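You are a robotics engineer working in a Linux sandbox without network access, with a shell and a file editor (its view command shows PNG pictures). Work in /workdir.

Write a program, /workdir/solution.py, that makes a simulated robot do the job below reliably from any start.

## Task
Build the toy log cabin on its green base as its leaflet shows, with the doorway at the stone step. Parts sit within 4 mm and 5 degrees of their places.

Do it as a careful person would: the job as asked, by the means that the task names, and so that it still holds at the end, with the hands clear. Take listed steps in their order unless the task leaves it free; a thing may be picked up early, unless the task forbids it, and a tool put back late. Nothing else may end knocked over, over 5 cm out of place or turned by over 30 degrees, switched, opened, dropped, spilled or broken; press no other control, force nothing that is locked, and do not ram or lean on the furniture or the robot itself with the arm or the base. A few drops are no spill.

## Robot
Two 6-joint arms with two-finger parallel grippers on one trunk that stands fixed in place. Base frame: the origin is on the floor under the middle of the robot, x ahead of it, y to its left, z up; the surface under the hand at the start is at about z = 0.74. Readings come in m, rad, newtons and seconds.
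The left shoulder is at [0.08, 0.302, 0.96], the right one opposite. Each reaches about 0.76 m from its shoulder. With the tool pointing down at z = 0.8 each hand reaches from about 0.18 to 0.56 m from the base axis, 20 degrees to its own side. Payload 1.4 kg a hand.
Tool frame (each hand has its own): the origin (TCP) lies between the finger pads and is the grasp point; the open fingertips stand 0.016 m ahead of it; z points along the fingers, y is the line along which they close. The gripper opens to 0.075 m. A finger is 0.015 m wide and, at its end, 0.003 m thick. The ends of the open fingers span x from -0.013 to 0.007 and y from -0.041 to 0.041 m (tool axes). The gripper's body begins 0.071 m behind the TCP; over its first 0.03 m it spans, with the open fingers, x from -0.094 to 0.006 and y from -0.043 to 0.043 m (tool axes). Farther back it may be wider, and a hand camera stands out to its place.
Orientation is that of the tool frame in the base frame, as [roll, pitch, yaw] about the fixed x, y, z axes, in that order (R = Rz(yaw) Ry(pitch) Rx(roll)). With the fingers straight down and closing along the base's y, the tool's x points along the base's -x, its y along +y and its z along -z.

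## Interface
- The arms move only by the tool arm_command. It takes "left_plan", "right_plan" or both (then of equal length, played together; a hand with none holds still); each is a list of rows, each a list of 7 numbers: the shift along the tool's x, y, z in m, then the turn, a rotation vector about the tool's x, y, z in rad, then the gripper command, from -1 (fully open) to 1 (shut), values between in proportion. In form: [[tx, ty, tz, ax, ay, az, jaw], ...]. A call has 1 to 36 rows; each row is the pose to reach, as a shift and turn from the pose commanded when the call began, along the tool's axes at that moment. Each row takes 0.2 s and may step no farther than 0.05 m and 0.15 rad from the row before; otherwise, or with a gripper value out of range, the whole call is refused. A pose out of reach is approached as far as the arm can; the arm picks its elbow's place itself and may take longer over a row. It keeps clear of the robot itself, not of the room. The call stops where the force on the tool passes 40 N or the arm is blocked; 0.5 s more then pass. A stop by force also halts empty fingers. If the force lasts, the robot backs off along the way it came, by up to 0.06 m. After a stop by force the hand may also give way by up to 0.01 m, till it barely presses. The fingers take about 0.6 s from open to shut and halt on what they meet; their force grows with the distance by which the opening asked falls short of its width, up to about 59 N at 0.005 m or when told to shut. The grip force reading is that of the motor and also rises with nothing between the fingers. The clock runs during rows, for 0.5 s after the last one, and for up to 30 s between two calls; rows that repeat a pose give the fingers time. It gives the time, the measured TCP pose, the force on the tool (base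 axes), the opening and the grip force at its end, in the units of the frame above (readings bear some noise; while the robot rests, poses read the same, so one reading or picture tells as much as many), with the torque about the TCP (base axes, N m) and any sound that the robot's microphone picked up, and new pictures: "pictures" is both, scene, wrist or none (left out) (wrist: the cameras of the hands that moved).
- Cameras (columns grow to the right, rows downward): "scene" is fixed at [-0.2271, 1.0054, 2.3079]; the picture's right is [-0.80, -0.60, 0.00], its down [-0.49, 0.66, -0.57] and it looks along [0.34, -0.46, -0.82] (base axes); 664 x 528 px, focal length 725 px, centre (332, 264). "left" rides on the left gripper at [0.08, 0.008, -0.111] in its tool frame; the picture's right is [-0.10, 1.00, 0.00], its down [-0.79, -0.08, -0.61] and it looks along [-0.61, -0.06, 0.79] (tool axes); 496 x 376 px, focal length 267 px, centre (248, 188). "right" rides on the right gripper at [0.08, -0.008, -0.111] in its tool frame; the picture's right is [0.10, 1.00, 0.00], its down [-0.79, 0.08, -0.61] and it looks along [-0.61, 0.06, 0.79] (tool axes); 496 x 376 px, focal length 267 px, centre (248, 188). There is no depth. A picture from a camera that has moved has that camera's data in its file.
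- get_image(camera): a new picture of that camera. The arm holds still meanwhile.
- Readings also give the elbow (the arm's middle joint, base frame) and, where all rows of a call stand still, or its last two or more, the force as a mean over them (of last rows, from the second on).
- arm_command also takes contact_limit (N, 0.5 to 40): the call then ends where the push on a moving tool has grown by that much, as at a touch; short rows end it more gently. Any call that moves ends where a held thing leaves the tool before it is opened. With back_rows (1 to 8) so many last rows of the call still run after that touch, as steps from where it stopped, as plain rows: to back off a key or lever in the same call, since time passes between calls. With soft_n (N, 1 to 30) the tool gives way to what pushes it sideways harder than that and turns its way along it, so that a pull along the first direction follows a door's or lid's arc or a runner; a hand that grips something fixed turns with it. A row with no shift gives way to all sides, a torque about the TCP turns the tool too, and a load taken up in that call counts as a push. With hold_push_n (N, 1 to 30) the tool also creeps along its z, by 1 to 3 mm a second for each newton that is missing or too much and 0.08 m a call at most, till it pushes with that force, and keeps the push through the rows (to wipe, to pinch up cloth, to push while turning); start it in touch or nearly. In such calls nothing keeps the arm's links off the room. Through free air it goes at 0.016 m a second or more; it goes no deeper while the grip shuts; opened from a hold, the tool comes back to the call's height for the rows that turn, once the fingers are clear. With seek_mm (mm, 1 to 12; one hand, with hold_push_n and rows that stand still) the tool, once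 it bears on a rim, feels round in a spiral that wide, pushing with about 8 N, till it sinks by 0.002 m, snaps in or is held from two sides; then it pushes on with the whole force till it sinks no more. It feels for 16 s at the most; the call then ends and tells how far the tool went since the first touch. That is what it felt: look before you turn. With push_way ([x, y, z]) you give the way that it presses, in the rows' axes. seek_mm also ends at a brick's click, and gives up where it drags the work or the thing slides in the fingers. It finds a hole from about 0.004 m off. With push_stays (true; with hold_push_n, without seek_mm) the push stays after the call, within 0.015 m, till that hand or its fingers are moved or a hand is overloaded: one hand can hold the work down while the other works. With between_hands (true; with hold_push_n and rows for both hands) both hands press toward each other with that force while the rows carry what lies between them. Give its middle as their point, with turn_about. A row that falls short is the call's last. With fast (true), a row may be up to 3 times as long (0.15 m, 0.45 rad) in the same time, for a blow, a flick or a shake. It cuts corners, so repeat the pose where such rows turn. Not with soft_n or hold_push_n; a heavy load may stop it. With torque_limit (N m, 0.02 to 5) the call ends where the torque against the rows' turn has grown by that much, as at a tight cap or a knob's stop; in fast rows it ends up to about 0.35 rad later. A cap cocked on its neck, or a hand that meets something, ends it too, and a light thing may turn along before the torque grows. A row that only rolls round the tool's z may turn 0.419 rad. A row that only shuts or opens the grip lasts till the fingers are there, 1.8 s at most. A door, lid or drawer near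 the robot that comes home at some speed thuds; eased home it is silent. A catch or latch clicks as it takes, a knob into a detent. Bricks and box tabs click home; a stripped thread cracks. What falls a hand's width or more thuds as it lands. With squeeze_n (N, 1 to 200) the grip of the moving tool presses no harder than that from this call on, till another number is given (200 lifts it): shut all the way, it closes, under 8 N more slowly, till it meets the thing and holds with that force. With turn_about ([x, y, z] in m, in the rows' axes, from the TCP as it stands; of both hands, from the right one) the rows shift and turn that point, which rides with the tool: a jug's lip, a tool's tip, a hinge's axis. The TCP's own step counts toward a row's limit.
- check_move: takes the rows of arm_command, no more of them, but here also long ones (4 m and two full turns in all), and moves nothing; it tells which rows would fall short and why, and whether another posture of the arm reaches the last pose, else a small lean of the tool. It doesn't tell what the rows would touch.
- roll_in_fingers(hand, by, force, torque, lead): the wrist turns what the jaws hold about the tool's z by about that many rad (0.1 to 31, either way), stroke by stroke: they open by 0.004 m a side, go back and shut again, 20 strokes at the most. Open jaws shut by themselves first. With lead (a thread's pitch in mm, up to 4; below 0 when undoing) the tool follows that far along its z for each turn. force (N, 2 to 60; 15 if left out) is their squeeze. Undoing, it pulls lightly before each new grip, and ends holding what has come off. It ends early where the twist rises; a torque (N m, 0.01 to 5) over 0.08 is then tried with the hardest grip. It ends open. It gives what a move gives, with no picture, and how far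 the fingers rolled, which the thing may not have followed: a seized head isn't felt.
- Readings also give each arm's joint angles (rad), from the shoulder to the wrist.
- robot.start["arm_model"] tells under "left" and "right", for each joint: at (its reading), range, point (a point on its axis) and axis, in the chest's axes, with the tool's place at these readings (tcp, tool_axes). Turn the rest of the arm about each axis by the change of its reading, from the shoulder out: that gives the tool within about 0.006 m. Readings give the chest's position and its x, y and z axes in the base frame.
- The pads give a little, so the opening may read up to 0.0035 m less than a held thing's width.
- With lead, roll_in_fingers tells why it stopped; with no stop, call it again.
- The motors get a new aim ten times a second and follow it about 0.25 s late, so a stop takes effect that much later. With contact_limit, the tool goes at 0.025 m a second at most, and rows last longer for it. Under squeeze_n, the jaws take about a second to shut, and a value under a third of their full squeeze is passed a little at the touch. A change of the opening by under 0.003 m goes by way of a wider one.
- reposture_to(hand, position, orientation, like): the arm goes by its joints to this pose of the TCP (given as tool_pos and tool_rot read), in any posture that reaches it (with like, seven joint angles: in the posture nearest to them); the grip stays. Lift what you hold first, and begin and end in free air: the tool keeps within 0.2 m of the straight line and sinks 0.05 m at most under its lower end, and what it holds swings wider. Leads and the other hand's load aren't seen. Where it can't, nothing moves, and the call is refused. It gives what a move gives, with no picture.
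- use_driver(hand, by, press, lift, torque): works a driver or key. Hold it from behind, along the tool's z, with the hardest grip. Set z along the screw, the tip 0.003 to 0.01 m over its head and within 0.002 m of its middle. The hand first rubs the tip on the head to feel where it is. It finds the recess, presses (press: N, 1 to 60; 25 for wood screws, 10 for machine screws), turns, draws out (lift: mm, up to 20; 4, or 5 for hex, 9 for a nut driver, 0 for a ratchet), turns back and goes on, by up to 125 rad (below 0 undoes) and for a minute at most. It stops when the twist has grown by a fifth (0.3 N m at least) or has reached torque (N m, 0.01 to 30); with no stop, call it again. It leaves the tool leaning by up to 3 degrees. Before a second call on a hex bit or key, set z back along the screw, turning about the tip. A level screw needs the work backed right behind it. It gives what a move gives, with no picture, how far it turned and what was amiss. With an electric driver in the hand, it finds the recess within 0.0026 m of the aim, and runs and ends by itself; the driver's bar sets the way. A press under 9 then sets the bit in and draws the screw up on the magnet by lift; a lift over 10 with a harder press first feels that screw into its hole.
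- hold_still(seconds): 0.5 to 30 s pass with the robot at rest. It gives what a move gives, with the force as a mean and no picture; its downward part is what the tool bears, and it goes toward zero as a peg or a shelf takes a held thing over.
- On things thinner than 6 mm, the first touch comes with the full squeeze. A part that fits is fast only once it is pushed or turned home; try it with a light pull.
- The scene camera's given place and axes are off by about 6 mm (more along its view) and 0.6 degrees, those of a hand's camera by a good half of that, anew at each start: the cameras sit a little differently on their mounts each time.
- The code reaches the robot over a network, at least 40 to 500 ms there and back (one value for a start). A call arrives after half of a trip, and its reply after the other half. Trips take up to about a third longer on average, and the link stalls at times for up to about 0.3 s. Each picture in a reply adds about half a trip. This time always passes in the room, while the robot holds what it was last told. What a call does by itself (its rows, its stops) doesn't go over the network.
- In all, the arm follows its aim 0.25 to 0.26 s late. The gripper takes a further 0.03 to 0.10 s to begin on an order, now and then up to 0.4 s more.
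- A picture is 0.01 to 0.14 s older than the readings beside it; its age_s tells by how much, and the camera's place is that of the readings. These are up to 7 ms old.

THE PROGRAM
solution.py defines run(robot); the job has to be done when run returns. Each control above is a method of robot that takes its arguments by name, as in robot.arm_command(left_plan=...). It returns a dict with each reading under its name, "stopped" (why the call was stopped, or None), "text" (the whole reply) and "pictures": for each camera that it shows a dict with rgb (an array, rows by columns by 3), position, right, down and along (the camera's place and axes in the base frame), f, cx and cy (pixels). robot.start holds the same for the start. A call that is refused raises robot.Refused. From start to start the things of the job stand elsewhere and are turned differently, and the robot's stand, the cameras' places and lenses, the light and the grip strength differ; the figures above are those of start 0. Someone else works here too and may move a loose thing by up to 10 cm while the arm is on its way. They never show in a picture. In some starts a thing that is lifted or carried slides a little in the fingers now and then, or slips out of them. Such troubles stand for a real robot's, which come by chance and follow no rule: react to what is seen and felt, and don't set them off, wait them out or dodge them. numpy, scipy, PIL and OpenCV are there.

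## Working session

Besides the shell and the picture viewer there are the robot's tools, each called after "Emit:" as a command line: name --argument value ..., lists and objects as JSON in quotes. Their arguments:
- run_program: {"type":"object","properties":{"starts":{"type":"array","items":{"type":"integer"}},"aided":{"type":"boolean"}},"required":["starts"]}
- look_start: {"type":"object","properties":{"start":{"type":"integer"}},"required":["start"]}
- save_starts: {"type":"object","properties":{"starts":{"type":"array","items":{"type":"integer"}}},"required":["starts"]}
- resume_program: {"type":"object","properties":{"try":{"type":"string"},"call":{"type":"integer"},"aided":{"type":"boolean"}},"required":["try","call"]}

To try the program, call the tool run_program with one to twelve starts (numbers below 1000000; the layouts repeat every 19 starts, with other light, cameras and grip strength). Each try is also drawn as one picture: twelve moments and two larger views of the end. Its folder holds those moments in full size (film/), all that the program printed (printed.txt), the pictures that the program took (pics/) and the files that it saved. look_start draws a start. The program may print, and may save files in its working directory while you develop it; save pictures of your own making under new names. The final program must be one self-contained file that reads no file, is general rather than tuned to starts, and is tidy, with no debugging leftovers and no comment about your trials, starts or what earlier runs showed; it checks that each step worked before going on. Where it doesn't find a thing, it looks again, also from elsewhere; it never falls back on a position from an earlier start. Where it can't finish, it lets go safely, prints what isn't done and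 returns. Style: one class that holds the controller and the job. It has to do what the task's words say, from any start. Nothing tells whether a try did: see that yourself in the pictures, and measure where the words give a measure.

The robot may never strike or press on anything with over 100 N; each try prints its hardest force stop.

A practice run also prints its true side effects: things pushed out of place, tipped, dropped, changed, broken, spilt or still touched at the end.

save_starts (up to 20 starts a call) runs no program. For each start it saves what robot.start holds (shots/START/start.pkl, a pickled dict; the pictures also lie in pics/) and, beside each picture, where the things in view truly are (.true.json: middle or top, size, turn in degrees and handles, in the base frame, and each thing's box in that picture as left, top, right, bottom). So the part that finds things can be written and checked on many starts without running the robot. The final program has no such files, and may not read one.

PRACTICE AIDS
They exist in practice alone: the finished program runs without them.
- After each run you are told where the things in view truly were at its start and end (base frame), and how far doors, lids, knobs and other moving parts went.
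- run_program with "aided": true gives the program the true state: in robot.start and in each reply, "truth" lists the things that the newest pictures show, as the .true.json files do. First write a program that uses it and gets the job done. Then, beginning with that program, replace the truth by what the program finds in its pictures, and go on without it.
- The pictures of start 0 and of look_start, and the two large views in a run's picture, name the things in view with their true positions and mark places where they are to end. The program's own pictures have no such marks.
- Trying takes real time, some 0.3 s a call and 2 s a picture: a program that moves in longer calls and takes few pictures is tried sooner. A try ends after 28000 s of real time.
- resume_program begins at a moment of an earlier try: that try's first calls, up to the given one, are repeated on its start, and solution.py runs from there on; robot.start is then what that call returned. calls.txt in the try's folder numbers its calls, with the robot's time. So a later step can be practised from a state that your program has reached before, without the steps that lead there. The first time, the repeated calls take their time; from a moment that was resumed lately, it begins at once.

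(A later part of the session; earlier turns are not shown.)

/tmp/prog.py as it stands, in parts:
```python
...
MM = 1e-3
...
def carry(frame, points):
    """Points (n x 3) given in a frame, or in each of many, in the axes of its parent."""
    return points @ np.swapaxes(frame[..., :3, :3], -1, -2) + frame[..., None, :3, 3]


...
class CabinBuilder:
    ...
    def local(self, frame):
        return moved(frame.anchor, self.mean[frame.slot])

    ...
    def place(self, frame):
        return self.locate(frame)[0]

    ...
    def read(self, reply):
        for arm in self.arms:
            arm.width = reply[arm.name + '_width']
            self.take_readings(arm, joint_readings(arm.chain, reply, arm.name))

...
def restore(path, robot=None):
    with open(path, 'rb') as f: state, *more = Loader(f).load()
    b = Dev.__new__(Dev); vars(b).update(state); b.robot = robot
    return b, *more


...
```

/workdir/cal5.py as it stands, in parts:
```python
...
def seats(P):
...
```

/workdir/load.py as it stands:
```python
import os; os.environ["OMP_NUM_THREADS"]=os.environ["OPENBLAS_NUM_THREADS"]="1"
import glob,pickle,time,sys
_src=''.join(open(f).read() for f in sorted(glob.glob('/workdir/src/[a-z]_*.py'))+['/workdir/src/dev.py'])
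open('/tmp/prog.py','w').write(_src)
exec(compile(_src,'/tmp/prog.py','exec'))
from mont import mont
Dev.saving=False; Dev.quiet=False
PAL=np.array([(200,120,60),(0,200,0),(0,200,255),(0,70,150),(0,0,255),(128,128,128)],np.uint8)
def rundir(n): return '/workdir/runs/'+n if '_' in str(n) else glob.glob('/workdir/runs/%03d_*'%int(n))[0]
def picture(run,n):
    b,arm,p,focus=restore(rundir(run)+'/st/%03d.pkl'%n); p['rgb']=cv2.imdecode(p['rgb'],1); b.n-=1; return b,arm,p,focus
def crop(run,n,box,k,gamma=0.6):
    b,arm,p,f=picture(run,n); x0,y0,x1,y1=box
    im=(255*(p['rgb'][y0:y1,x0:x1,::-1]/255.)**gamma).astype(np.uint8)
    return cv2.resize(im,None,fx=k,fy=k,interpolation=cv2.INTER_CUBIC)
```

```bash
cd /workdir && cat > rg2.py <<'EOF'
from load import *
import re
np.set_printoptions(precision=1, suppress=True, linewidth=220, sign=' ', floatmode='fixed')
for d in sorted(glob.glob('runs/%s_*'%sys.argv[1])):
    L=open(d+'/log.txt').read().split('\n'); on=False; print('==',d)
    for l in L:
        if ' plan ' in l:
            on='ridge' in l and 'seat 14' in l
            if on: print(l[:100])
        if on and (' lower ' in l or ' seated ridge' in l):
            n=int(l.split()[1][1:])
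            try: b=restore(d+'/st/%03d.pkl'%(n+1))[0]
            except Exception: continue
            g=[q for q in b.parts if q.kind=='gable' and q.seat]; g.sort(key=lambda q:b.local(q)[0,3])
            r=[q for q in b.parts if q.kind=='ridge beam'][0]; R=inv(b.place(b.base))@b.place(r)
            s=''
            for q in g:
                p=carry(b.local(q),np.array([[0,0,.0391]]))[0]; rel=carry(inv(R),p[None])[0]/MM
                sg=np.sign(R[0,0]); s+=' | g %5.1f %5.1f rel %5.1f %5.1f %5.1f'%(p[0]/MM,p[1]/MM,rel[0]*sg-55*np.sign(p[0]),rel[1]*sg,3.8-rel[2])
            print('  ',l[:90].ljust(90),s)
EOF
python3 rg2.py 018 | cut -c1-190
```

```text
== runs/018_start38
c400 p163 plan ridge beam left 4.3 [0.654, 0.393] (0, 0, 90, 30, 0, 0) seat 14
   c424 p170 lower [-0.792, 0.082] [-2.  -1.5 14.2  1.8 -0.1  0. ] 0.82                        | g -55.7   0.4 rel  -0.0   2.5  17.9 | g  54.7  -1.1 rel   0.4   1.9  18.1
   c433 p173 lower [0.409, -0.098] [ 1.1  1.3  7.2  2.5 -1.2  0.2] 0.78                        | g -55.8   0.3 rel  -0.4   1.2   7.3 | g  54.8  -1.4 rel   0.2   1.3   6.8
   c441 p175 lower [0.195, 0.594] [-0.5 -0.5  2.  -2.1  2.2 -0.2] 0.81                         | g -57.5   0.1 rel  -1.2   1.1   8.5 | g  54.3  -2.4 rel   0.6   1.5   4.8
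   c450 p179 lower [0.845, 0.933] [-0.3 -0.1  2.1 -1.7  2.   0.1] 0.83                         | g -58.0   0.1 rel  -1.3   0.5  22.2 | g  54.1  -3.3 rel   0.8   0.7  18.4
   c465 p184 lower [-0.038, -0.168] [-2.  -4.4 11.5 -1.4 -1.4 -0.5] 0.09                       | g -57.3  -0.1 rel   0.6   5.4  15.9 | g  54.5  -3.8 rel   2.5   6.7  19.3
   c478 p188 lower [0.136, 0.021] [ 0.3 -0.   9.6  3.   0.1  0. ] 0.81                         | g -56.4  -0.1 rel  -0.5  -3.6  17.5 | g  54.4  -3.8 rel   0.4  -2.9  17.9
   c499 p193 lower [0.369, 0.181] [ 1.8 -0.6  8.7  2.3 -1.7  0.3] 0.84                         | g -56.0  -0.3 rel  -0.6   0.8   6.4 | g  55.4  -4.0 rel   1.0   0.8   6.9
   c506 p195 lower [0.139, 0.323] [-0.1 -0.5  4.3  0.9  0.1  0.2] 0.84                         | g -56.1  -0.1 rel  -1.0  -0.3  17.0 | g  55.8  -4.5 rel   0.9   0.0  17.5
   c514 p198 lower [0.05, -0.071] [-1.8 -2.7  9.3  2.5  2.   1.3] 0.07                         | g -57.3   0.1 rel   0.8   0.7  20.1 | g  55.2  -4.6 rel   3.3  -1.3  17.1
   c525 p202 lower [0.023, -0.393] [-1.2 -2.1 14.7  0.6  0.   0.1] 0.89                        | g -56.0   0.5 rel   1.0   3.7  18.3 | g  55.2  -4.7 rel   2.3   3.6  19.6
   c535 p205 lower [0.119, -0.179] [ 4.1 -1.5  9.9 -0.4 -4.   0.8] 0.88                        | g -55.5   0.0 rel  -5.0   2.6  15.4 | g  55.7  -5.2 rel  -4.0   1.7  24.3
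   c543 p209 lower [1.397, -0.529] [ 1.6 -0.3 -0.2  0.1  0.1 -0.3] 0.72                        | g -55.5  -0.0 rel -131.9 141.1 -107.7 | g  54.9  -4.5 rel -132.1 128.6 -106.8
c570 p222 plan ridge beam left 2.0 [0.47, 0.242] (-14, 0, 0, 0, 0, 0) seat 14
   c588 p228 lower [0.02, -0.19] [-0.4 -0.9  9.4 -2.3  0.9  0.2] 0.9                           | g -55.7  -1.5 rel  -2.4  -2.3  17.0 | g  55.7  -1.6 rel  -1.0  -2.4  18.7
   c607 p233 lower [-0.509, -0.093] [-0.7  1.1 14.8 -2.5  0.6 -0.1] 0.9                        | g -55.5  -1.5 rel  -2.9  -0.4  17.7 | g  56.4  -1.6 rel  -0.9  -0.3  19.0
   c626 p237 lower [-0.125, 0.057] [-0.2 -1.   7.7 -3.9 -0.2 -0. ] 0.85                        | g -55.4  -1.4 rel  -0.1  -0.1   6.3 | g  55.9  -1.4 rel   1.2   0.4   5.6
   c634 p239 lower [-0.563, -0.15] [-0.7 -0.4  1.5 -0.8 -0.2  0. ] 0.87                        | g -55.2  -1.0 rel  -1.3  -0.4   0.3 | g  56.1  -1.3 rel   0.0  -0.4   0.1
   c636 p240 seated ridge beam [-0.9  0.9  2.   0.1 -2.  -0.1] [0.276, 4.032] 0.88             | g -55.1  -1.0 rel  -1.1  -0.2   4.3 | g  56.1  -1.3 rel   0.1  -0.3   0.4
   c637 p241 seated ridge beam [-1.1  1.1  1.6 -0.5 -2.5 -0.2] [-0.698, 4.163] 0.73            | g -55.1  -1.0 rel  -1.2  -0.1   4.5 | g  56.2  -1.3 rel  -0.1  -0.1  -0.6
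   c638 p242 seated ridge beam [-0.8  0.7  1.4 -0.8 -2.1  0. ] [-0.404, 3.566] 0.82            | g -55.1  -1.0 rel  -0.9  -0.2   3.9 | g  56.1  -1.3 rel   0.2  -0.6  -0.3
c638 p242 plan ridge beam right 0.3 [0.333, 0.112] (-14, 0, 0, 20, 0, 0) seat 14
   c658 p248 lower [-0.547, -0.092] [-2.6  0.1 13.9 -0.7 -0.4  0.4] 0.35                       | g -55.3  -1.5 rel  -2.1   0.5  16.5 | g  56.2  -2.2 rel  -0.7  -0.0  15.4
   c674 p252 lower [-0.324, 0.324] [ 0.2 -0.3  7.  -1.3 -1.6  0. ] 0.42                        | g -55.3  -1.6 rel  -0.7  -0.2   4.6 | g  56.2  -2.5 rel   0.8  -0.2   4.7
   c681 p254 lower [0.534, -0.06] [-0.1  0.6  4.  -0.5  0.1 -0.2] 0.42                         | g -55.3  -1.1 rel  -1.2   0.7   8.4 | g  56.1  -1.7 rel   0.1   1.1   8.7
   c690 p257 lower [0.501, -0.102] [-0.2 -0.4  3.9 -0.7  0.1 -0.3] 0.42                        | g -54.9  -1.7 rel  -2.3   0.8  18.5 | g  56.2  -2.0 rel  -1.3   1.4  18.8
   c698 p261 lower [0.423, -0.144] [ 1.1 -0.5  6.1 -1.4 -1.1  0. ] 0.83                        | g -55.2  -1.9 rel   1.0   0.5   7.8 | g  56.2  -2.0 rel   2.4   0.5   6.3
   c707 p264 lower [-0.161, -0.113] [-1.   0.2  4.4 -1.3 -0.  -0. ] 0.68                       | g -55.1  -2.0 rel   0.8   0.1   5.9 | g  56.3  -1.9 rel   2.2   0.1   6.0
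   c715 p267 lower [0.886, -0.284] [ 0.8 -0.3  3.5 -0.4 -0.5 -0. ] 0.68                        | g -55.3  -2.0 rel  -2.5  -0.2   8.2 | g  56.4  -1.9 rel  -0.9  -0.1   7.6
   c722 p270 lower [0.717, -0.027] [ 0.4  0.2  2.3 -0.5 -1.6 -0.1] 0.71                        | g -55.2  -2.1 rel  -2.1   1.3  19.5 | g  56.4  -1.9 rel  -0.6   1.1  16.5
   c746 p275 lower [-0.691, 0.472] [-1.5  0.9 13.8 -3.7 -1.   0.2] 0.73                        | g -55.0  -2.2 rel  -1.7   1.8  21.8 | g  56.4  -2.2 rel  -0.4   1.5  20.7
   c761 p280 lower [-0.098, -0.051] [ 0.1 -0.3  6.2 -5.3 -1.3 -0.1] 0.72                       | g -54.9  -2.2 rel  -3.5  -0.3   6.6 | g  56.4  -2.1 rel  -2.3  -0.7   7.5
   c772 p283 lower [-0.112, 0.569] [-1.   0.9  5.2 -1.4  0.2 -0.1] 0.75                        | g -56.0  -2.0 rel  -4.8   0.5   7.2 | g  56.3  -1.5 rel  -2.5   0.8   7.9
   c794 p288 lower [-0.27, 0.058] [-1.2  0.4  5.7 -1.9 -0.8 -0.1] 0.75                         | g -56.1  -2.4 rel   0.7   0.3  19.4 | g  56.1  -1.2 rel   2.9   0.6  17.9
   c801 p292 lower [1.397, 1.536] [ 1.2  1.6  0.6 -0.3 -0.2  0.1] 0.9                          | g -56.4  -2.4 rel  18.0 135.1 -107.5 | g  55.9  -1.2 rel -29.9 228.7 -107.2
c807 p296 plan ridge beam left 2.0 [0.43, -0.042] (-14, 0, 0, 0, 0, 0) seat 14
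   c824 p302 lower [-0.538, -0.326] [-1.2 -1.2  6.8 -2.3  0.3  0.5] 0.79                       | g -55.6  -1.6 rel  -0.8   0.4   6.9 | g  55.9  -1.0 rel   0.7   0.7   6.8
   c834 p304 lower [-0.497, -0.197] [-1.4 -1.  -0.5 -2.9  0.5 -0. ] 0.76                       | g -55.5  -1.1 rel  -1.2  -0.9  -0.6 | g  55.9  -1.0 rel   0.2  -1.1   0.1
   c842 p308 seated ridge beam [-0.6  0.5  0.9  0.9 -2.8  0.5] [-1.615, 3.837] 0.78            | g -55.4  -1.0 rel  -1.1  -0.1   4.1 | g  55.9  -0.7 rel   0.1  -0.7  -1.4
   c843 p309 seated ridge beam [-0.9  0.9  1.3 -0.  -2.7  0.1] [-1.065, 4.081] 0.73            | g -55.5  -1.0 rel  -1.4  -0.1   4.4 | g  55.9  -0.7 rel  -0.1   0.1  -0.9
   c844 p310 seated ridge beam [-0.6  0.5  1.1 -0.6 -2.3  0.3] [-0.837, 3.479] 0.9             | g -55.5  -1.0 rel  -1.1  -0.3   3.7 | g  55.9  -0.7 rel   0.1  -0.5  -0.7
c844 p310 plan ridge beam left 2.0 [0.332, 0.112] (-14, 0, 0, 0, 0, 0) seat 14
   c858 p316 lower [0.695, 0.5] [-1.5  1.7 11.6 -1.   2.8  0. ] 0.89                           | g -54.7   0.4 rel  -3.8   0.6  15.9 | g  57.4   0.6 rel  -1.9   0.5  21.7
   c876 p321 lower [-0.425, 0.396] [-2.1  1.8 13.8 -3.4  0.9 -0. ] 0.82                        | g -54.4   0.8 rel  -3.4   0.7  17.5 | g  57.6   1.0 rel  -1.4   0.7  19.4
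   c884 p325 lower [0.208, 0.146] [-0.2 -0.8  7.5 -1.   0.  -0.4] 0.89                         | g -54.3   0.9 rel   0.7   0.8   7.9 | g  56.9   1.5 rel   1.9   0.5   7.5
   c890 p327 lower [0.096, -0.025] [-1.3  0.4  3.5 -1.1  0.9  0.2] 0.91                        | g -54.4   0.8 rel  -2.5  -0.2  19.8 | g  57.8   1.6 rel  -0.4  -0.6  21.3
   c906 p331 lower [-0.308, -0.042] [-0.9 -0.5  8.7 -2.8  0.6  0.1] 0.9                        | g -54.5   1.0 rel  -2.6   0.0   9.4 | g  57.5   1.8 rel  -0.6   0.2   9.0
   c921 p334 lower [0.711, 0.705] [-2.6  0.6  3.2  0.2  0.7  0.3] 0.9                          | g -54.4   0.8 rel  -5.5  -0.2   5.8 | g  57.9   0.9 rel  -3.3  -0.5   7.3
   c929 p337 lower [0.454, 0.413] [ 0.3 -0.2  0.9 -0.6 -0.6  0.1] 0.89                         | g -54.6   0.7 rel  -0.2   0.8   2.2 | g  57.3   0.5 rel   1.6   0.2   0.4
   c937 p341 seated ridge beam [-0.6  0.3 -0.9  0.2 -0.2  0.3] [-0.76, -0.401] 0.94            | g -54.9   0.5 rel  -0.7   1.1   0.3 | g  56.6   0.2 rel   0.9   0.3   0.0
   c938 p342 seated ridge beam [-1.1  0.4 -0.9 -0.  -0.5 -0.1] [-1.043, -0.154] 0.73           | g -54.9   0.5 rel  -1.0   0.8   0.3 | g  56.6   0.2 rel   0.6   0.3  -0.1
== runs/018_start39
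c274 p124 plan ridge beam left 3.2 [0.653, 0.234] (0, 0, 90, 30, 0, 0) seat 14
   c297 p131 lower [0.906, 0.408] [ 1.7  0.2 14.9 -0.3  0.4 -0.4] 0.43                         | g -55.7   0.4 rel   1.5   0.1  15.1 | g  54.2   1.0 rel   1.3   0.7  15.6
   c314 p135 lower [0.575, -0.047] [0.9 0.2 7.8 1.2 1.2 0.1] 0.37                              | g -56.0   0.6 rel   0.2  -1.1   6.6 | g  54.1   1.1 rel   0.3  -0.4   7.6
   c338 p139 lower [0.161, 0.035] [-0.3  0.1  1.1  1.3  1.1 -0.2] 0.18                         | g -56.1   1.3 rel  -0.2   0.1   1.2 | g  54.1   1.0 rel   0.0  -0.2   2.9
   c343 p142 seated ridge beam [ 1.  -0.6 -0.8 -0.1  0.3  0.5] [-0.527, -1.022] 0.85           | g -55.8   0.7 rel   0.1   1.0   0.1 | g  54.3   0.6 rel   0.2  -0.2  -0.2
   c344 p143 seated ridge beam [ 0.9 -0.1 -0.6 -1.   0.4  0.5] [-0.214, -0.955] 0.89           | g -55.8   0.6 rel  -0.2   1.0   0.0 | g  54.3   0.5 rel  -0.2   0.1  -0.1
== runs/018_start40
c286 p125 plan ridge beam left 5.8 [0.665, 0.215] (0, 0, 90, 40, 0, 0) seat 14
   c299 p130 lower [0.137, -0.434] [ 1.   0.3  6.5  1.8 -0.3  0.4] 0.85                        | g -54.9   0.6 rel  -0.2  -0.6   7.3 | g  55.9  -0.9 rel   0.5  -0.4   6.5
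   c306 p132 lower [0.597, -0.107] [ 0.1 -0.6  4.5  1.8  0.3  0.1] 0.89                        | g -54.8   1.0 rel  -0.3  -0.3   5.6 | g  56.2  -1.1 rel   0.8  -0.5   6.0
   c311 p135 lower [0.344, 0.05] [ 0.6  0.4  0.3  2.3 -0.2  0.3] 0.86                          | g -54.7   1.3 rel  -0.5   0.6   0.6 | g  55.9  -1.3 rel   0.1  -1.1   0.7
   c315 p137 seated ridge beam [-0.3 -0.4 -0.3 -0.7 -0.  -0.6] [-0.286, -0.209] 0.94           | g -54.7   1.4 rel  -0.0   0.6   0.2 | g  55.9  -1.2 rel   0.6  -0.8  -0.2
   c316 p138 seated ridge beam [ 0.1 -0.3  0.  -0.1  0.1 -0.7] [0.159, -0.063] 0.89            | g -54.7   1.3 rel   0.3   0.4   0.2 | g  55.9  -1.0 rel   1.0  -0.7   0.1
== runs/018_start41
== runs/018_start42
c626 p228 plan ridge beam right 1.8 [0.389, 0.121] (-14, 0, 0, -30, 0, 0) seat 14
   c656 p235 lower [-0.376, 0.001] [-0.6  0.7  2.3  3.1 -0.1 -0. ] 0.9                         | g -54.3  -0.4 rel   0.6  -1.0   7.3 | g  54.9   0.2 rel  -0.2  -1.2   6.2
   c683 p239 lower [-0.05, -1.078] [ 0.2 -2.8 10.4  3.2 -2.2 -0.1] 0.77                        | g -55.1   0.3 rel   1.0  -5.7  18.4 | g  54.1   0.8 rel   0.1  -5.2  13.7
   c709 p244 lower [1.632, 0.58] [ 1.8  0.4 12.   1.2 -0.4  0.3] 0.84                          | g -54.4  -0.6 rel   2.3   4.0  14.1 | g  54.3   0.5 rel   1.0   3.4  13.4
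   c734 p253 lower [-0.365, -0.244] [ 0.1 -0.6 10.9  1.5 -0.7  0.1] 0.81                       | g -54.6  -1.5 rel   0.4  -0.5  20.2 | g  54.2  -1.0 rel  -0.7  -0.8  18.6
   c751 p258 lower [0.376, 0.808] [ 1.   0.1  5.6  2.5 -0.8 -0.1] 0.72                         | g -54.5  -2.0 rel   0.6  -0.8   6.6 | g  53.9  -1.8 rel  -1.0  -1.1   5.7
   c759 p260 lower [0.261, -0.186] [ 2.  -0.3  4.2  2.3 -0.9 -0.2] 0.95                        | g -55.0  -1.9 rel   2.2  -2.0  15.6 | g  53.8  -1.4 rel   0.9  -1.6  13.7
   c779 p265 lower [-0.614, -0.437] [-0.7  0.8  5.3  1.9 -0.2 -0.1] 0.77                       | g -55.1  -2.0 rel  -0.8  -0.4   5.1 | g  53.6  -1.0 rel  -2.2  -0.6   4.5
   c785 p267 lower [-0.335, 0.299] [ 0.9  0.3  0.3  1.9 -0.8  0. ] 0.74                        | g -55.7  -1.7 rel   0.2  -0.1   0.8 | g  54.0  -0.5 rel  -0.1   0.7  -1.0
   c793 p271 seated ridge beam [ 1.9  0.2 -0.6  1.4  0.5  0.2] [-0.14, -1.006] 0.92            | g -55.8  -1.2 rel   0.9  -1.2  -0.2 | g  53.9  -0.1 rel   0.6  -0.5   0.0
   c794 p272 seated ridge beam [ 1.3  1.  -0.1  0.   0.5 -0.3] [0.313, -0.601] 0.65            | g -55.9  -1.2 rel   0.5  -0.3  -0.2 | g  54.0  -0.4 rel   0.3   0.7   0.1
== runs/018_start43
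c268 p125 plan ridge beam left 3.0 [0.638, 0.3] (0, 0, 90, 30, 0, 0) seat 14
   c282 p130 lower [-0.294, 0.114] [-1.4 -0.4 13.4 -0.5  1.4 -0.1] 0.7                         | g -54.8  -0.6 rel  -2.2  -1.5  16.6 | g  55.1   0.5 rel  -2.3  -1.2  19.3
   c290 p133 lower [0.295, -0.292] [ 1.1  0.5  5.   0.5 -0.8  0.2] 0.8                         | g -55.0  -0.4 rel  -0.7  -2.1   5.7 | g  55.3   0.4 rel  -0.3  -1.7   5.3
   c296 p135 lower [-0.85, 0.327] [ 0.1 -0.1  1.4  1.5 -1.9 -0.3] 0.72                         | g -55.9  -0.2 rel  -0.5  -1.5   0.2 | g  54.9   0.2 rel   0.2  -0.8   0.1
   c298 p136 seated ridge beam [ 0.7 -1.  -0.9  0.1  0.  -0.2] [-0.855, -0.939] 0.92           | g -55.7   0.0 rel  -0.1  -0.7  -0.1 | g  55.0   0.2 rel   0.7  -0.2  -0.2
   c299 p137 seated ridge beam [ 1.  -0.2 -1.1  0.1 -0.1 -0.2] [-1.225, -1.047] 0.66           | g -55.6  -0.2 rel   1.0  -0.4   0.1 | g  54.8   0.1 rel   1.4   0.2   0.0
== runs/018_start44
c447 p184 plan ridge beam right 0.5 [0.391, -0.159] (-14, 0, 0, -10, 0, 0) seat 14
   c465 p191 lower [-0.689, 0.385] [-0.5  1.   8.8  1.1  0.4 -0.1] 0.95                        | g -55.5   1.9 rel  -0.4   0.3   8.7 | g  55.1   1.5 rel   0.1   0.2   7.9
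   c472 p193 lower [-0.214, 0.175] [ 0.2  0.5 -1.2  1.7  0.2 -0.1] 0.93                        | g -55.3   1.6 rel  -0.5  -0.0  -1.2 | g  55.3   1.5 rel   0.1  -0.3  -1.9
   c478 p196 seated ridge beam [ 0.3  0.2 -0.1  0.1  0.2 -0. ] [0.075, -0.225] 0.9             | g -55.2   0.7 rel  -0.6   0.5   0.2 | g  55.3   1.0 rel  -0.1   0.8  -0.1
   c479 p197 seated ridge beam [ 0.5  0.2  0.1  0.7  0.9 -0.2] [0.967, -0.725] 0.7             | g -55.0   0.6 rel  -0.6   0.7   0.3 | g  55.3   0.8 rel  -0.3   0.6  -0.2
== runs/018_start48
c282 p132 plan ridge beam left 0.0 [0.522, 0.283] (-14, 0, 0, 0, 0, 0) seat 14
   c300 p137 lower [0.856, 0.3] [-0.6  1.6 14.6 -1.4  0.8 -0. ] 0.9                            | g -56.2  -0.7 rel  -1.1  -3.3  19.4 | g  55.1  -0.3 rel   0.1  -3.2  18.1
   c322 p142 lower [0.004, 0.064] [-1.2 -0.8  4.4 -4.2  0.9  0.1] 0.89                         | g -55.9  -1.1 rel  -0.9  -0.1   7.2 | g  54.9  -0.6 rel  -0.1  -0.3   8.2
   c329 p144 lower [-0.908, 0.293] [ 0.2  1.8  7.1 -0.9 -0.9  0.6] 0.92                        | g -55.7  -1.1 rel   0.1  -0.4   9.8 | g  54.9  -1.4 rel   0.7  -1.9  11.3
   c342 p148 lower [0.293, -0.089] [-1.7  1.9 14.2 -0.8  1.2  0.1] 0.91                        | g -56.3  -0.3 rel   0.2  -2.3  20.6 | g  54.8  -1.1 rel   1.3  -2.6  18.3
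   c354 p151 lower [0.121, 0.225] [-1.3  1.7 14.4 -2.7  1.1  0. ] 0.91                         | g -56.6   0.2 rel   0.2  -0.9  19.5 | g  54.7  -0.7 rel   1.4  -1.0  17.3
   c375 p156 lower [0.17, 0.264] [-0.5 -0.7  6.6 -5.1  0.9 -0.1] 0.92                          | g -55.8  -0.3 rel  -1.3   1.1   5.6 | g  54.6  -1.0 rel  -0.9   0.9   5.2
   c382 p158 lower [-0.528, -0.012] [-1.9  1.2  3.7 -0.4  0.8  0.1] 0.91                       | g -56.9  -1.5 rel   0.2  -0.4   7.1 | g  54.3  -1.9 rel   1.4  -0.6   5.6
   c389 p161 lower [0.746, -0.094] [ 1.1 -0.2  1.3 -1.6 -0.6 -0.1] 0.89                        | g -56.0  -1.3 rel  -0.2  -0.3   0.8 | g  54.5  -1.8 rel   0.3  -0.5   2.4
   c393 p163 seated ridge beam [-0.7 -0.7 -0.3  0.1  0.6  0.1] [0.297, -0.822] 0.9             | g -55.9  -1.3 rel  -0.2  -0.5   0.3 | g  54.4  -1.5 rel   0.1  -0.9  -0.0
   c394 p164 seated ridge beam [-0.9  0.3 -0.9  1.3 -0.7 -0.4] [-1.543, -0.216] 0.85           | g -55.9  -1.1 rel  -0.1  -0.9  -0.0 | g  54.6  -1.4 rel   0.4  -1.0   0.1
== runs/018_start49
c632 p214 plan ridge beam left 1.5 [0.661, 0.41] (-14, 0, 0, 30, 0, 0) seat 14
   c645 p219 lower [0.137, -0.05] [ 1.4  0.3  7.5  1.4 -0.7  0. ] 0.6                          | g -54.6   0.2 rel   0.7  -0.2   6.2 | g  54.2   0.8 rel  -0.5  -0.2   5.2
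   c653 p221 lower [0.856, 0.137] [ 0.5 -0.1  3.5  1.6 -0.8 -0.1] 0.63                         | g -54.7   0.2 rel   0.6  -0.7  10.2 | g  54.1   0.7 rel  -0.5  -0.6   8.8
   c663 p224 lower [-0.706, -0.5] [-2.8 -1.6  8.3  1.8 -0.4 -0.6] 0.6                          | g -54.4   1.0 rel  -2.8  -1.9  11.4 | g  54.2   1.8 rel  -4.3  -0.8  10.7
   c677 p228 lower [-0.148, -0.343] [-1.8 -1.2 13.7  2.6 -0.2 -0.3] 0.62                       | g -53.7   1.6 rel  -2.0  -2.0  21.3 | g  54.0   2.4 rel  -4.3  -1.4  21.5
   c695 p233 lower [-0.246, -0.25] [ 1.3  0.8  4.1  4.  -2.1  0. ] 0.63                        | g -54.4   1.8 rel   1.0   1.3   5.3 | g  54.1   2.3 rel  -0.4   1.4   5.8
   c706 p235 lower [0.235, -0.047] [-0.4 -0.4  5.   2.2  0.1  0. ] 0.65                        | g -54.7   1.4 rel   0.8   0.4   8.0 | g  53.7   1.2 rel  -0.8   0.3   8.2
   c715 p238 lower [0.013, -0.084] [-2.2 -0.3  4.7  2.5  0.3  0.1] 0.71                        | g -54.8   1.5 rel  -0.2  -0.8   8.0 | g  54.3   0.9 rel  -1.1  -0.9   9.3
   c728 p242 lower [0.923, -0.306] [ 0.6 -0.4  4.8  2.1  0.4  0.1] 0.7                         | g -54.7   2.1 rel  -0.3  -0.4  19.9 | g  53.8   1.3 rel  -1.8  -0.6  20.9
   c751 p247 lower [-0.65, -0.133] [ 0.1  0.6  7.5  3.7 -0.3  0.2] 0.52                        | g -54.7   2.4 rel  -1.8   0.1   7.7 | g  53.9   1.2 rel  -3.2   0.3   7.6
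   c765 p251 lower [0.072, -0.072] [-0.6 -0.4  5.2  3.5 -0.1  0. ] 0.5                         | g -54.7   2.8 rel  -2.8  -0.3  11.8 | g  53.9   1.2 rel  -4.2  -0.4  11.9
   c786 p256 lower [-0.165, 0.093] [ 0.   0.6  8.4  3.9 -1.5  0.1] 0.53                        | g -54.8   2.9 rel   2.8   0.5   5.6 | g  53.9   1.1 rel   1.5   0.4   6.7
   c794 p258 lower [0.675, -0.125] [ 1.1 -0.4  5.   1.7  0.6 -0. ] 0.65                        | g -55.1   2.5 rel   3.3  -0.4   8.4 | g  53.6   0.4 rel   2.1  -0.3   9.7
   c805 p262 lower [0.327, 0.216] [-0.2 -0.1  5.2  2.1  0.3 -0.2] 0.53                         | g -55.1   2.5 rel   0.0   0.1  16.9 | g  53.6   0.4 rel  -1.3   0.4  18.0
   c813 p266 lower [2.884, 1.779] [ 2.5  1.8  1.7  0.  -0.1 -0.3] 0.59                         | g -55.0   2.4 rel  47.7 156.1 -108.0 | g  53.6   0.3 rel  44.0 133.8 -107.8
c816 p268 plan ridge beam left 2.2 [0.349, 0.04] (-14, 0, 0, 10, 0, 0) seat 14
   c829 p274 lower [0.649, 0.361] [ 0.9  0.8  8.3  1.2 -0.3 -0.1] 0.79                         | g -54.6   2.1 rel   0.3  -1.1   8.0 | g  53.7  -0.1 rel  -1.3  -1.0   8.3
   c836 p276 lower [0.082, -0.235] [ 0.  -0.2  3.   1.3 -0.4 -0.1] 0.81                        | g -54.7   2.3 rel   1.4   0.4   4.3 | g  53.8   0.1 rel  -0.1   0.5   3.7
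   c844 p279 lower [0.473, -0.033] [-0.4 -0.7  3.   1.4 -0.1  0. ] 0.78                        | g -54.4   2.8 rel  -0.1   1.5   3.7 | g  53.9   0.4 rel  -1.7  -0.2   3.7
   c848 p281 seated ridge beam [ 2.2 -1.4 -1.4 -0.3  2.3 -1. ] [0.886, -3.568] 0.8             | g -54.5   2.0 rel   2.0  -0.4  -0.3 | g  54.0   0.3 rel   0.5   0.1   0.3
   c849 p282 seated ridge beam [-0.  -1.5 -0.7  0.2  0.  -1.2] [-0.628, -0.7] 0.83             | g -54.5   2.0 rel   0.5  -0.3  -0.2 | g  54.1   0.4 rel  -0.9   0.3   0.1
== runs/018_start50
c312 p141 plan ridge beam left 0.0 [0.552, 0.4] (-14, 0, 0, 10, 0, 0) seat 14
   c326 p146 lower [-0.078, -0.307] [ 0.2 -0.   8.3  2.5 -0.4  0. ] 0.9                        | g -55.3   0.1 rel  -0.1   0.2   5.6 | g  54.3   0.6 rel  -0.5   0.1   6.2
   c348 p150 lower [0.339, -0.099] [ 0.2  0.2  3.9  3.3 -0.6 -0.1] 0.9                         | g -55.3  -0.7 rel   0.4   0.9   9.1 | g  54.1  -0.5 rel  -0.3   0.9   9.8
   c363 p155 lower [0.066, -0.412] [-0.4 -0.2  4.   4.  -0.6  0.1] 0.87                        | g -55.2  -1.6 rel   1.8   0.2   9.0 | g  53.8  -1.4 rel   0.8   0.0  10.0
   c411 p164 lower [-0.793, -0.751] [-0.6  0.4  6.5  5.6 -0.4 -0. ] 0.89                       | g -55.2  -2.1 rel  -0.4   0.5   7.7 | g  53.9  -2.0 rel  -1.3   0.5   8.0
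   c425 p167 lower [-0.176, -0.081] [-1.6  0.1  5.8  6.3 -1.1 -0.1] 0.84                       | g -55.3  -2.3 rel  -0.3  -1.0   5.0 | g  53.8  -2.3 rel  -1.2  -1.1   7.1
   c449 p172 lower [0.91, 0.165] [ 1.1 -1.5  7.7  4.  -0.4 -0.4] 0.86                          | g -55.4  -2.3 rel   1.6   3.5  17.1 | g  55.1  -1.5 rel   2.1   4.3  16.9
   c470 p177 lower [-0.861, 0.149] [-0.6  0.7  7.2  6.2 -0.  -0.1] 0.83                        | g -55.3  -2.3 rel   1.8   0.2   7.4 | g  55.0  -1.0 rel   2.1   0.4   7.1
   c482 p181 lower [0.477, -0.54] [ 0.2 -0.7  5.7  6.1  0.2  0.4] 0.81                         | g -55.4  -2.2 rel   2.1   1.1  19.4 | g  54.8  -2.0 rel   2.4   1.0  18.6
   c500 p186 lower [-0.077, -0.035] [ 0.3  0.7  5.1  7.5 -1.1 -0.1] 0.84                       | g -55.6  -2.5 rel  -2.1   0.2   7.1 | g  54.9  -2.6 rel  -1.6   0.2   8.6
   c545 p194 lower [0.903, -0.41] [ 0.9  1.   7.1  7.7 -0.5 -0.3] 0.89                         | g -55.9  -2.3 rel   1.6  -0.6   5.7 | g  54.6  -2.3 rel   2.0  -0.4   5.9
   c564 p198 lower [0.129, -0.037] [ 0.1 -0.2  5.1  7.9 -0.1  0.2] 0.84                        | g -55.9  -2.2 rel   0.8  -1.3   7.1 | g  54.4  -2.9 rel   1.1  -2.1   7.1
   c592 p206 lower [0.967, -1.11] [ 0.3 -1.6  0.9 -0.8 -0.7 -0.3] 0.7                          | g -56.1  -2.3 rel  55.0 -220.1 -107.5 | g  54.5  -2.9 rel -44.9 -109.9 -107.8
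c595 p208 plan ridge beam left 2.0 [0.43, 0.201] (-14, 0, 0, 10, 0, 0) seat 14
   c612 p214 lower [0.499, 0.148] [1.1 0.4 9.7 2.5 0.1 0.1] 0.92                               | g -56.7  -2.6 rel  -2.4  -0.4  19.0 | g  54.5  -3.0 rel  -1.2  -0.4  18.2
   c631 p219 lower [-0.097, -0.893] [-0.6 -1.1 12.8  2.5  1.1  0.1] 0.9                        | g -56.6  -2.5 rel  -0.3   1.2  17.8 | g  54.5  -3.1 rel   0.7   0.9  15.4
   c652 p224 lower [0.635, -0.105] [ 1.   0.6  6.6  2.7 -0.7  0.1] 0.95                        | g -56.6  -2.1 rel  -0.5   0.6   7.0 | g  54.4  -3.0 rel   0.5   0.7   7.0
   c666 p228 lower [-0.006, -0.124] [ 0.2  0.4  4.   3.  -0.2  0.1] 0.82                       | g -56.6  -2.0 rel  -3.2  -0.1  18.5 | g  54.6  -3.2 rel  -2.0  -0.1  18.5
   c687 p233 lower [0.081, 0.045] [ 1.3  1.9  8.5  4.1 -0.1  0.1] 0.84                         | g -56.1  -1.9 rel   0.8   0.2   8.7 | g  54.6  -3.3 rel   1.5   0.1   8.0
   c713 p237 lower [-0.025, -0.119] [ 0.9  0.8 -0.8  4.7  0.1  0.1] 0.92                       | g -55.6  -1.6 rel   0.2  -1.0   0.3 | g  54.7  -2.8 rel   0.5  -1.1   0.0
   c715 p238 seated ridge beam [-0.9 -1.6 -0.6 -0.2  0.1 -0.6] [-0.465, -0.571] 0.88           | g -55.6  -1.5 rel   0.1  -0.4   0.2 | g  54.7  -2.8 rel   0.3  -0.5   0.0
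   c716 p239 seated ridge beam [-0.4 -1.8 -0.8  0.   0.  -0.6] [-0.634, -0.698] 0.89           | g -55.6  -1.4 rel  -0.5  -0.4   0.2 | g  54.7  -2.8 rel  -0.2  -0.5   0.0
== runs/018_start52
c278 p133 plan ridge beam left 0.7 [0.622, 0.411] (-14, 0, 0, 20, 0, 0) seat 14
   c297 p140 lower [-0.452, 0.242] [-1.8  1.1  6.5  3.6  0.4  0.1] 0.74                        | g -55.8  -0.1 rel  -1.1  -0.2   4.5 | g  55.7  -0.5 rel   0.4  -0.0   6.0
   c306 p143 lower [-1.004, 0.303] [-1.1  0.1  3.3  0.4  2.5 -0. ] 0.82                        | g -56.8   0.3 rel  -0.2   0.6   9.3 | g  55.4  -0.7 rel   1.9   0.6   4.3
   c314 p146 lower [0.235, 0.202] [-0.5 -0.1  3.  -0.8  2.2  0.1] 0.67                         | g -57.5   0.6 rel  -2.1   0.6   9.8 | g  55.2  -0.9 rel   0.6   0.3   5.8
   c323 p150 lower [0.063, 0.411] [-1.   0.3  3.3  0.9  2.4  0. ] 0.77                         | g -57.7   0.6 rel  -0.0  -1.3  21.7 | g  54.9  -1.5 rel   2.5  -1.4  16.8
   c331 p153 lower [-0.059, 0.361] [ 9.7 -0.5 11.5 -1.6 -2.3 -0.1] 0.71                        | g -57.6  -0.4 rel  -9.2   0.0  15.9 | g  55.0  -1.4 rel  -6.7   0.2  20.1
   c340 p156 lower [0.425, 0.214] [ 1.1 -1.3 15.7 -2.2  0.2 -0.1] 0.67                         | g -57.7  -0.9 rel  -4.3   1.7  17.0 | g  54.3  -1.8 rel  -2.3   1.8  16.5
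   c347 p159 lower [0.598, 0.187] [ 1.8 -1.3 15.2 -1.6  0.2 -0.1] 0.65                         | g -57.3  -1.3 rel  -5.1   1.9  18.5 | g  54.3  -2.0 rel  -3.4   2.2  18.1
   c358 p163 lower [-0.818, -0.449] [ 3.4 -1.9 12.9  0.9 -1.7 -0. ] 0.71                       | g -55.2  -1.6 rel  -1.6   1.4  18.3 | g  54.7  -2.0 rel  -1.8   1.5  21.6
   c367 p166 lower [0.332, -0.33] [ 2.2 -1.2 14.4  1.4 -1.1  0.1] 0.65                         | g -54.7  -1.6 rel   0.5   0.1  17.4 | g  54.2  -2.3 rel  -0.6  -0.1  19.4
   c378 p171 lower [0.007, 0.752] [ 1.5 -0.6 15.3  0.7 -0.1  0.2] 0.65                         | g -54.7  -1.7 rel  -2.6   0.5  17.9 | g  54.5  -2.4 rel  -3.5   0.1  17.9
   c388 p176 lower [0.547, -0.212] [ 2.  -0.9  2.1  0.4  0.4  0.2] 0.52                        | g -54.6  -1.6 rel -59.1 -135.8 -107.8 | g  54.5  -2.4 rel -62.7 -160.2 -107.6
c391 p178 plan ridge beam left 2.0 [0.394, 0.281] (-14, 0, 0, 0, 0, 0) seat 14
   c402 p183 lower [0.212, 0.306] [-0.5  0.9  7.2  2.3  0.3  0.2] 0.76                         | g -53.5  -1.7 rel  -0.2   0.4   7.3 | g  55.1  -2.0 rel  -1.6   0.4   7.2
   c409 p185 lower [0.151, 0.224] [-0.   0.2  3.1  2.5  0.5 -0.1] 0.74                         | g -53.4  -1.7 rel   0.7   0.0   6.0 | g  55.2  -1.9 rel  -0.7   0.3   5.0
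   c416 p188 lower [0.397, 0.673] [0.2 0.6 2.8 2.7 0.8 0. ] 0.75                               | g -53.2  -1.7 rel   1.7  -0.8   4.1 | g  55.4  -2.0 rel   0.3  -0.9   2.3
   c420 p190 seated ridge beam [ 1.  -1.5  1.2  0.2  2.2 -0.3] [3.266, -0.914] 0.88            | g -53.1  -1.6 rel   0.8  -0.5   3.4 | g  55.5  -2.1 rel  -0.7  -0.3  -0.9
   c421 p191 seated ridge beam [ 0.4 -2.2  1.7 -0.   2.5 -0.4] [4.11, -0.666] 0.69             | g -53.0  -1.7 rel   1.5   0.2   4.3 | g  55.7  -2.0 rel   0.1   0.5  -0.6
   c422 p192 seated ridge beam [ 0.5 -1.9  1.9 -0.3  2.2 -0.2] [3.948, -0.188] 0.89            | g -53.0  -1.7 rel   1.5  -0.1   4.1 | g  55.6  -2.0 rel  -0.0   0.1  -0.2
c422 p192 plan ridge beam right 1.0 [0.412, 0.122] (-14, 0, 0, 30, 0, 0) seat 14
   c439 p198 lower [0.801, -0.123] [-0.4 -1.   5.4 -2.   0.2 -0.1] 0.88                        | g -53.0  -1.6 rel   0.6  -0.0   6.1 | g  55.7  -1.6 rel  -0.7   0.0   5.7
   c443 p200 lower [-0.263, -0.1] [-0.6 -0.6  0.3 -1.9  0.5 -0.2] 0.69                         | g -53.5  -1.3 rel   1.0  -0.7   1.4 | g  55.9  -1.3 rel   0.3  -0.6   0.2
   c447 p202 seated ridge beam [ 0.3 -0.4  1.  -0.6  0.2  0.3] [1.172, 0.807] 0.81             | g -53.8  -0.8 rel  -0.0  -0.4   0.4 | g  55.8  -0.8 rel  -0.4  -0.9   0.1
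   c448 p203 seated ridge beam [ 0.9 -0.6 -0.2 -1.   0.6  0.4] [0.344, -0.792] 0.72            | g -53.7  -0.7 rel   0.2  -0.2   0.3 | g  56.0  -0.7 rel  -0.1  -0.3  -0.0
== runs/018_start54
c293 p143 plan ridge beam left 1.0 [0.612, 0.265] (-14, 0, 0, 30, 0, 0) seat 14
   c308 p148 lower [-0.375, 0.31] [-1.1  0.4  6.1  1.7  0.8 -0.1] 0.9                          | g -55.9  -1.1 rel  -1.7   0.2   7.3 | g  55.8   1.6 rel   0.0  -0.5   6.7
   c314 p150 lower [0.173, 0.353] [0.  0.  4.6 1.7 0.5 0.2] 0.91                               | g -56.1  -1.2 rel  -0.8  -0.3   8.0 | g  56.3   1.6 rel   1.7  -0.7   7.0
   c319 p152 lower [-0.04, 0.785] [ 2.2 -0.1  5.1  1.8  0.2  0.1] 0.82                         | g -56.0  -1.4 rel  -2.6   0.1   8.3 | g  57.0   1.9 rel   0.5  -0.3   8.3
   c329 p156 lower [0.089, -0.059] [ 0.7 -0.2  5.3  1.8 -0.1 -0. ] 0.87                        | g -55.8  -1.7 rel  -2.5  -2.0  17.6 | g  56.6   1.4 rel   0.0  -2.1  17.2
   c343 p161 lower [-0.147, 0.102] [-0.3  0.5  6.8  2.3  1.2 -0. ] 0.71                        | g -55.9  -1.6 rel  -0.4   0.2   8.2 | g  56.6   1.5 rel   2.1  -0.0   6.2
   c356 p164 lower [0.624, -0.07] [ 0.7 -0.2  4.5  2.1  1.   0. ] 0.89                         | g -56.0  -2.1 rel  -0.6  -0.1   8.7 | g  56.5   1.4 rel   2.0  -0.2   6.6
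   c366 p167 lower [0.403, 0.184] [1.  0.1 5.7 2.3 0.1 0.3] 0.95                               | g -55.7  -2.3 rel  -2.8  -0.6   7.8 | g  56.4   1.0 rel  -0.7  -1.2   7.2
   c385 p172 lower [0.71, 0.112] [1.  0.2 1.7 3.  0.9 0.1] 0.94                                | g -55.7  -2.5 rel  -0.4  -1.8   2.9 | g  56.1   1.1 rel   1.3   1.8   1.4
   c390 p175 seated ridge beam [ 0.8 -0.1  0.5  1.2  0.   0. ] [0.529, 0.46] 0.6               | g -54.7  -1.6 rel  -0.7  -0.9   0.1 | g  56.2  -0.4 rel   0.2  -0.0   0.1
   c391 p176 seated ridge beam [ 1.3 -1.1 -0.6 -0.4 -0.1  0.2] [-0.694, -0.577] 0.88           | g -54.6  -1.5 rel  -0.8  -0.6  -0.1 | g  56.5  -0.4 rel   0.2   0.1  -0.1
```

```bash
cd /workdir && cat > gb.py <<'EOF'
from load import *
import re
np.set_printoptions(precision=1, suppress=True, linewidth=220, sign=' ', floatmode='fixed')
for d in sorted(glob.glob('runs/%s_*'%sys.argv[1])):
    L=open(d+'/log.txt').read().split('\n'); on=False; print('==',d); seat=None; out=[]
    nr=[int(l.split()[1][1:]) for l in L if ' plan ridge' in l and 'seat' in l][:1]
    if not nr: continue
    def show(n,seat):
        b=restore(d+'/st/%03d.pkl'%(n+1))[0]; S=b.seats[seat]
        q=min([q for q in b.parts if q.kind=='gable'],key=lambda q:norm((inv(b.place(b.base))@b.place(q))[:3,3]-S.place[:3,3]))
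        R=inv(b.place(b.base))@b.place(q); p=carry(R,np.array([[0,0,0],[0,0,.039]]))/MM
        return '%5.1f/%5.1f'%(p[0,0]-S.place[0,3]/MM,p[1,0]-S.place[0,3]/MM)
    for l in L:
        if ' plan ' in l:
            if on: print(''.join(out),' final',show(nr[0]+4,seat))
            on='gable' in l and 'seat' in l
            if on: seat=int(l.split()[-1]); out=[l.split()[4][0]+' '+l[l.index('('):].ljust(36)]; last=None
        n=int(l.split()[1][1:]) if l else 0
        if on and (' centre ' in l or ' seated gable' in l) and n!=last:
            out.append(' %s %s'%(l.split()[2][0],show(n,seat))); last=n
        if on and ' plan ridge' in l: break
EOF
python3 gb.py 018 | cut -c1-200;  python3 gb.py 017 | cut -c1-200
```

```text
== runs/018_start38
r (-14, 0, 0, -20, 0, 0) seat 12       c   1.3/  3.1 c   0.1/  2.1 c   0.3/  0.3 s   0.5/  0.3  final  -0.1/ -0.0
r (-14, 0, 0, 0, 0, 0) seat 13         c  -1.3/ -0.5 c  -1.1/ -0.2 c  -0.6/  0.1 s  -0.6/ -0.5 s  -1.2/ -1.5  final  -0.5/ -1.0
l (-14, 0, 0, 0, 0, 0) seat 12         c   1.1/  1.0 c   1.1/  1.0 c   0.8/  0.9 s   0.8/  0.8  final  -0.1/ -0.0
== runs/018_start39
r (-14, 0, 0, 10, 0, 0) seat 12        c   0.2/  0.2 s  -0.9/ -0.6  final  -0.5/ -0.3
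r (-14, 0, 0, 10, 0, 0) seat 13        c  -0.3/ -1.5 c  -0.5/ -1.7 c  -0.4/ -0.4 s  -1.0/ -0.8 s  -0.9/ -0.7 s  -1.1/ -0.7  final  -0.9/ -0.7
== runs/018_start40
r (-14, 0, 0, 30, 0, 0) seat 12        c   0.3/ -0.3 c  -0.2/ -0.2 s  -0.0/  0.2  final   0.3/  0.2
r (-14, 0, 0, 20, 0, 0) seat 13        c  -0.1/ -0.5 c   0.2/  0.2 s   0.3/  0.4 s   0.5/  0.7  final   0.6/  0.8
== runs/018_start41
== runs/018_start42
r (-14, 0, 0, 20, 0, 0) seat 12         final  -0.1/ -0.4
r (-14, 0, 0, 20, 0, 0) seat 12        c  -0.7/ -0.6 c  -0.7/ -0.7 s  -0.7/ -0.5  final  -0.1/ -0.4
r (-14, 0, 0, 20, 0, 0) seat 13        c   0.1/  0.1 s  -0.4/  0.2 s   0.2/  0.4  final   0.5/  0.8
== runs/018_start43
r (-14, 0, 0, 0, 0, 0) seat 12         c   0.7/ -0.1 c   0.1/ -0.5 c   0.2/  0.2 s   0.0/  0.0  final   0.0/ -0.1
r (-14, 0, 0, 20, 0, 0) seat 13        c  -0.3/ -0.3 s  -0.5/ -0.2 s   0.1/  0.1  final  -0.1/  0.1
== runs/018_start44
r (-14, 0, 0, 10, 0, 0) seat 12        c  -0.6/ -0.1 c  -0.6/ -0.1 c  -0.6/ -0.2 s  -0.8/ -0.9  final  -0.8/ -0.6
r (15, 0, 0, 20, 0, 0) seat 13         c   0.0/  0.0 s   0.5/  0.6 s   0.4/  0.4  final   0.0/ -0.1
== runs/018_start48
r (15, 0, 0, -20, 0, 0) seat 12        c  -0.7/ -0.8 c  -0.6/ -0.8 c  -0.8/ -0.9 s  -0.5/ -0.4  final  -0.1/ -0.1
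r (-14, 0, 0, 10, 0, 0) seat 13        c  -0.2/ -0.8 c  -0.1/ -0.1 s   0.1/  0.2 s   0.2/  0.3  final   0.2/  0.2
== runs/018_start49
r (-14, 0, 0, 20, 0, 0) seat 12         final  -0.6/ -0.9
r (-14, 0, 0, 20, 0, 0) seat 12        c   0.1/ -0.5 c  -0.1/ -0.7 c  -0.1/ -0.1 s  -0.1/ -0.0  final  -0.6/ -0.9
r (-14, 0, 0, 30, 0, 0) seat 13        c   0.9/  0.5 c   0.7/  0.7 s   0.7/  0.6 s   0.9/  1.0  final   0.6/  0.5
== runs/018_start50
r (-14, 0, 0, 20, 0, 0) seat 12        c  -0.7/ -0.1 c  -0.7/ -0.3 c  -0.6/ -0.6 s  -1.1/ -1.2  final  -0.7/ -0.7
r (-14, 0, 0, 0, 0, 0) seat 13         c  -0.9/  0.0 c  -1.0/ -0.2 c  -0.7/  0.1 s  -0.5/ -0.5 s  -0.9/ -1.0  final  -0.7/ -0.5
== runs/018_start52
l (-14, 0, 0, 10, 0, 0) seat 12        c   0.6/  1.0 c   0.6/  0.6 s   1.1/  0.9  final   0.7/  0.7
r (-14, 0, 0, 20, 0, 0) seat 13        c  -0.3/  0.8 c   0.1/  0.1 s   0.7/  0.5 s  -0.1/ -0.3  final  -0.3/ -0.5
== runs/018_start54
r (-14, 0, 0, 45, 0, 0) seat 12        c   1.8/  2.1 c   0.9/  1.4 c   0.7/  1.3 s   1.1/  1.1  final   0.3/  0.2
r (-14, 0, 0, 10, 0, 0) seat 13        c  -0.6/  0.4 c  -0.6/ -0.6 s  -0.2/ -0.1 s  -0.7/ -1.0  final  -0.8/ -1.1
== runs/017_start14
l (-14, 0, 0, 10, 0, 0) seat 12        c  -1.6/ -0.6 c  -1.3/ -0.3 c  -0.6/  0.4 s  -0.6/ -0.7  final  -0.8/ -0.9
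r (-14, 0, 0, 20, 0, 0) seat 13        c   0.1/  1.0 c  -0.0/  0.8 c  -0.1/ -0.1 s   0.1/  0.3 s   0.1/  0.1  final   0.1/ -0.1
== runs/017_start15
r (-14, 0, 0, 20, 0, 0) seat 12        c  -0.1/ -0.1 s   0.5/  0.7  final   0.1/ -0.2
r (-32, 0, 0, 30, 0, 0) seat 13        c   0.8/  1.7 c  -0.8/  0.4 c   0.7/  1.7 s   1.0/  0.8 s   1.0/  0.8 s   1.0/  0.5  final   1.0/  0.8
== runs/017_start16
r (-14, 0, 0, 45, 0, 0) seat 12        c   0.6/  0.6 s   0.8/  0.8  final  -0.6/ -0.4
r (-14, 0, 0, 10, 0, 0) seat 13        c   0.5/  1.7 c   0.8/  0.8 s   1.1/  1.2 s   1.0/  0.6  final   0.7/  0.5
== runs/017_start17
r (-14, 0, 0, 0, 0, 0) seat 12         c   0.0/  0.0 s  -0.3/ -0.3  final  -0.6/ -0.6
r (-14, 0, 0, 0, 0, 0) seat 13         c   0.4/ -0.7 c   0.3/  0.3 s   0.2/  0.1 s   0.5/  0.4  final   0.6/  0.5
== runs/017_start18
r (-14, 0, 0, 10, 0, 0) seat 12        c   0.6/  0.6 s   0.3/  0.5  final   0.3/  0.8
r (-14, 0, 0, 0, 0, 0) seat 13         c   0.7/  0.7 s   0.3/  0.0 s   0.4/  0.1 s  -0.0/  0.6  final  -0.1/  0.5
== runs/017_start2
== runs/017_start28
l (-14, 0, 0, 0, 0, 0) seat 12         c  -0.5/ -0.5 s  -0.3/ -0.3  final   0.3/  0.4
r (-10, 0, 0, 10, 0, 0) seat 13        c  -1.0/ -2.0 c   0.8/ -0.6 c   0.7/ -0.6 s   0.6/  0.4 s   0.3/  0.3  final   0.2/  0.1
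== runs/017_start29
r (15, 0, 0, -20, 0, 0) seat 12        c   1.0/  1.0 s   1.0/  1.2  final   1.4/  1.5
r (-14, 0, 0, 10, 0, 0) seat 13        c  -0.9/ -1.2 c  -0.9/ -0.9 s  -0.6/ -0.7 s  -0.7/ -0.9  final  -0.8/ -1.0
== runs/017_start30
r (-14, 0, 0, 20, 0, 0) seat 12         final  -0.2/ -0.3
r (-14, 0, 0, 20, 0, 0) seat 12        c  -0.1/ -0.1 s   0.0/ -0.1  final  -0.2/ -0.3
r (-14, 0, 0, 30, 0, 0) seat 13        c  -1.6/ -1.2 c   2.1/  2.1 c  -1.8/ -0.7 s  -2.2/ -2.0 s  -2.6/ -2.5 s  -2.2/ -2.4  final  -0.6/ -0.5
l (-14, 0, 0, 10, 0, 0) seat 13        c  -0.7/ -0.2 c  -0.8/ -0.8 s  -0.5/ -0.4 s  -0.5/ -0.5 s  -0.6/ -0.8  final  -0.6/ -0.5
l (-14, 0, 0, 30, 0, 0) seat 12        c  -0.5/ -0.5 s  -0.2/ -0.2  final  -0.2/ -0.3
== runs/017_start32
r (-14, 0, 0, 20, 0, 0) seat 12        c   0.6/ -0.1 c  -0.2/ -0.7 c  -0.3/ -0.3 s  -0.0/  0.1  final   0.2/  0.3
r (-14, 0, 0, 0, 0, 0) seat 13         c   0.5/  0.5 s   0.2/  0.2 s   0.3/  0.3  final   0.2/  0.1
== runs/017_start46
r (-14, 0, 0, 0, 0, 0) seat 12         c   0.9/  0.9 s   0.3/  0.2  final   0.7/  0.6
r (-14, 0, 0, 0, 0, 0) seat 13         c   1.1/  1.1 s   0.7/  0.7 s   0.8/  0.8 s   0.8/  0.9  final   0.6/  0.5
== runs/017_start7
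r (-14, 0, 0, 10, 0, 0) seat 12        c  -0.3/ -0.3 s  -0.5/ -0.4  final  -0.2/ -0.3
r (-14, 0, 0, 20, 0, 0) seat 13        c  -0.3/  0.5 c   0.1/  0.1 s   0.4/  0.3 s   0.4/  0.2 s  -0.0/  0.0  final  -0.0/  0.2
```

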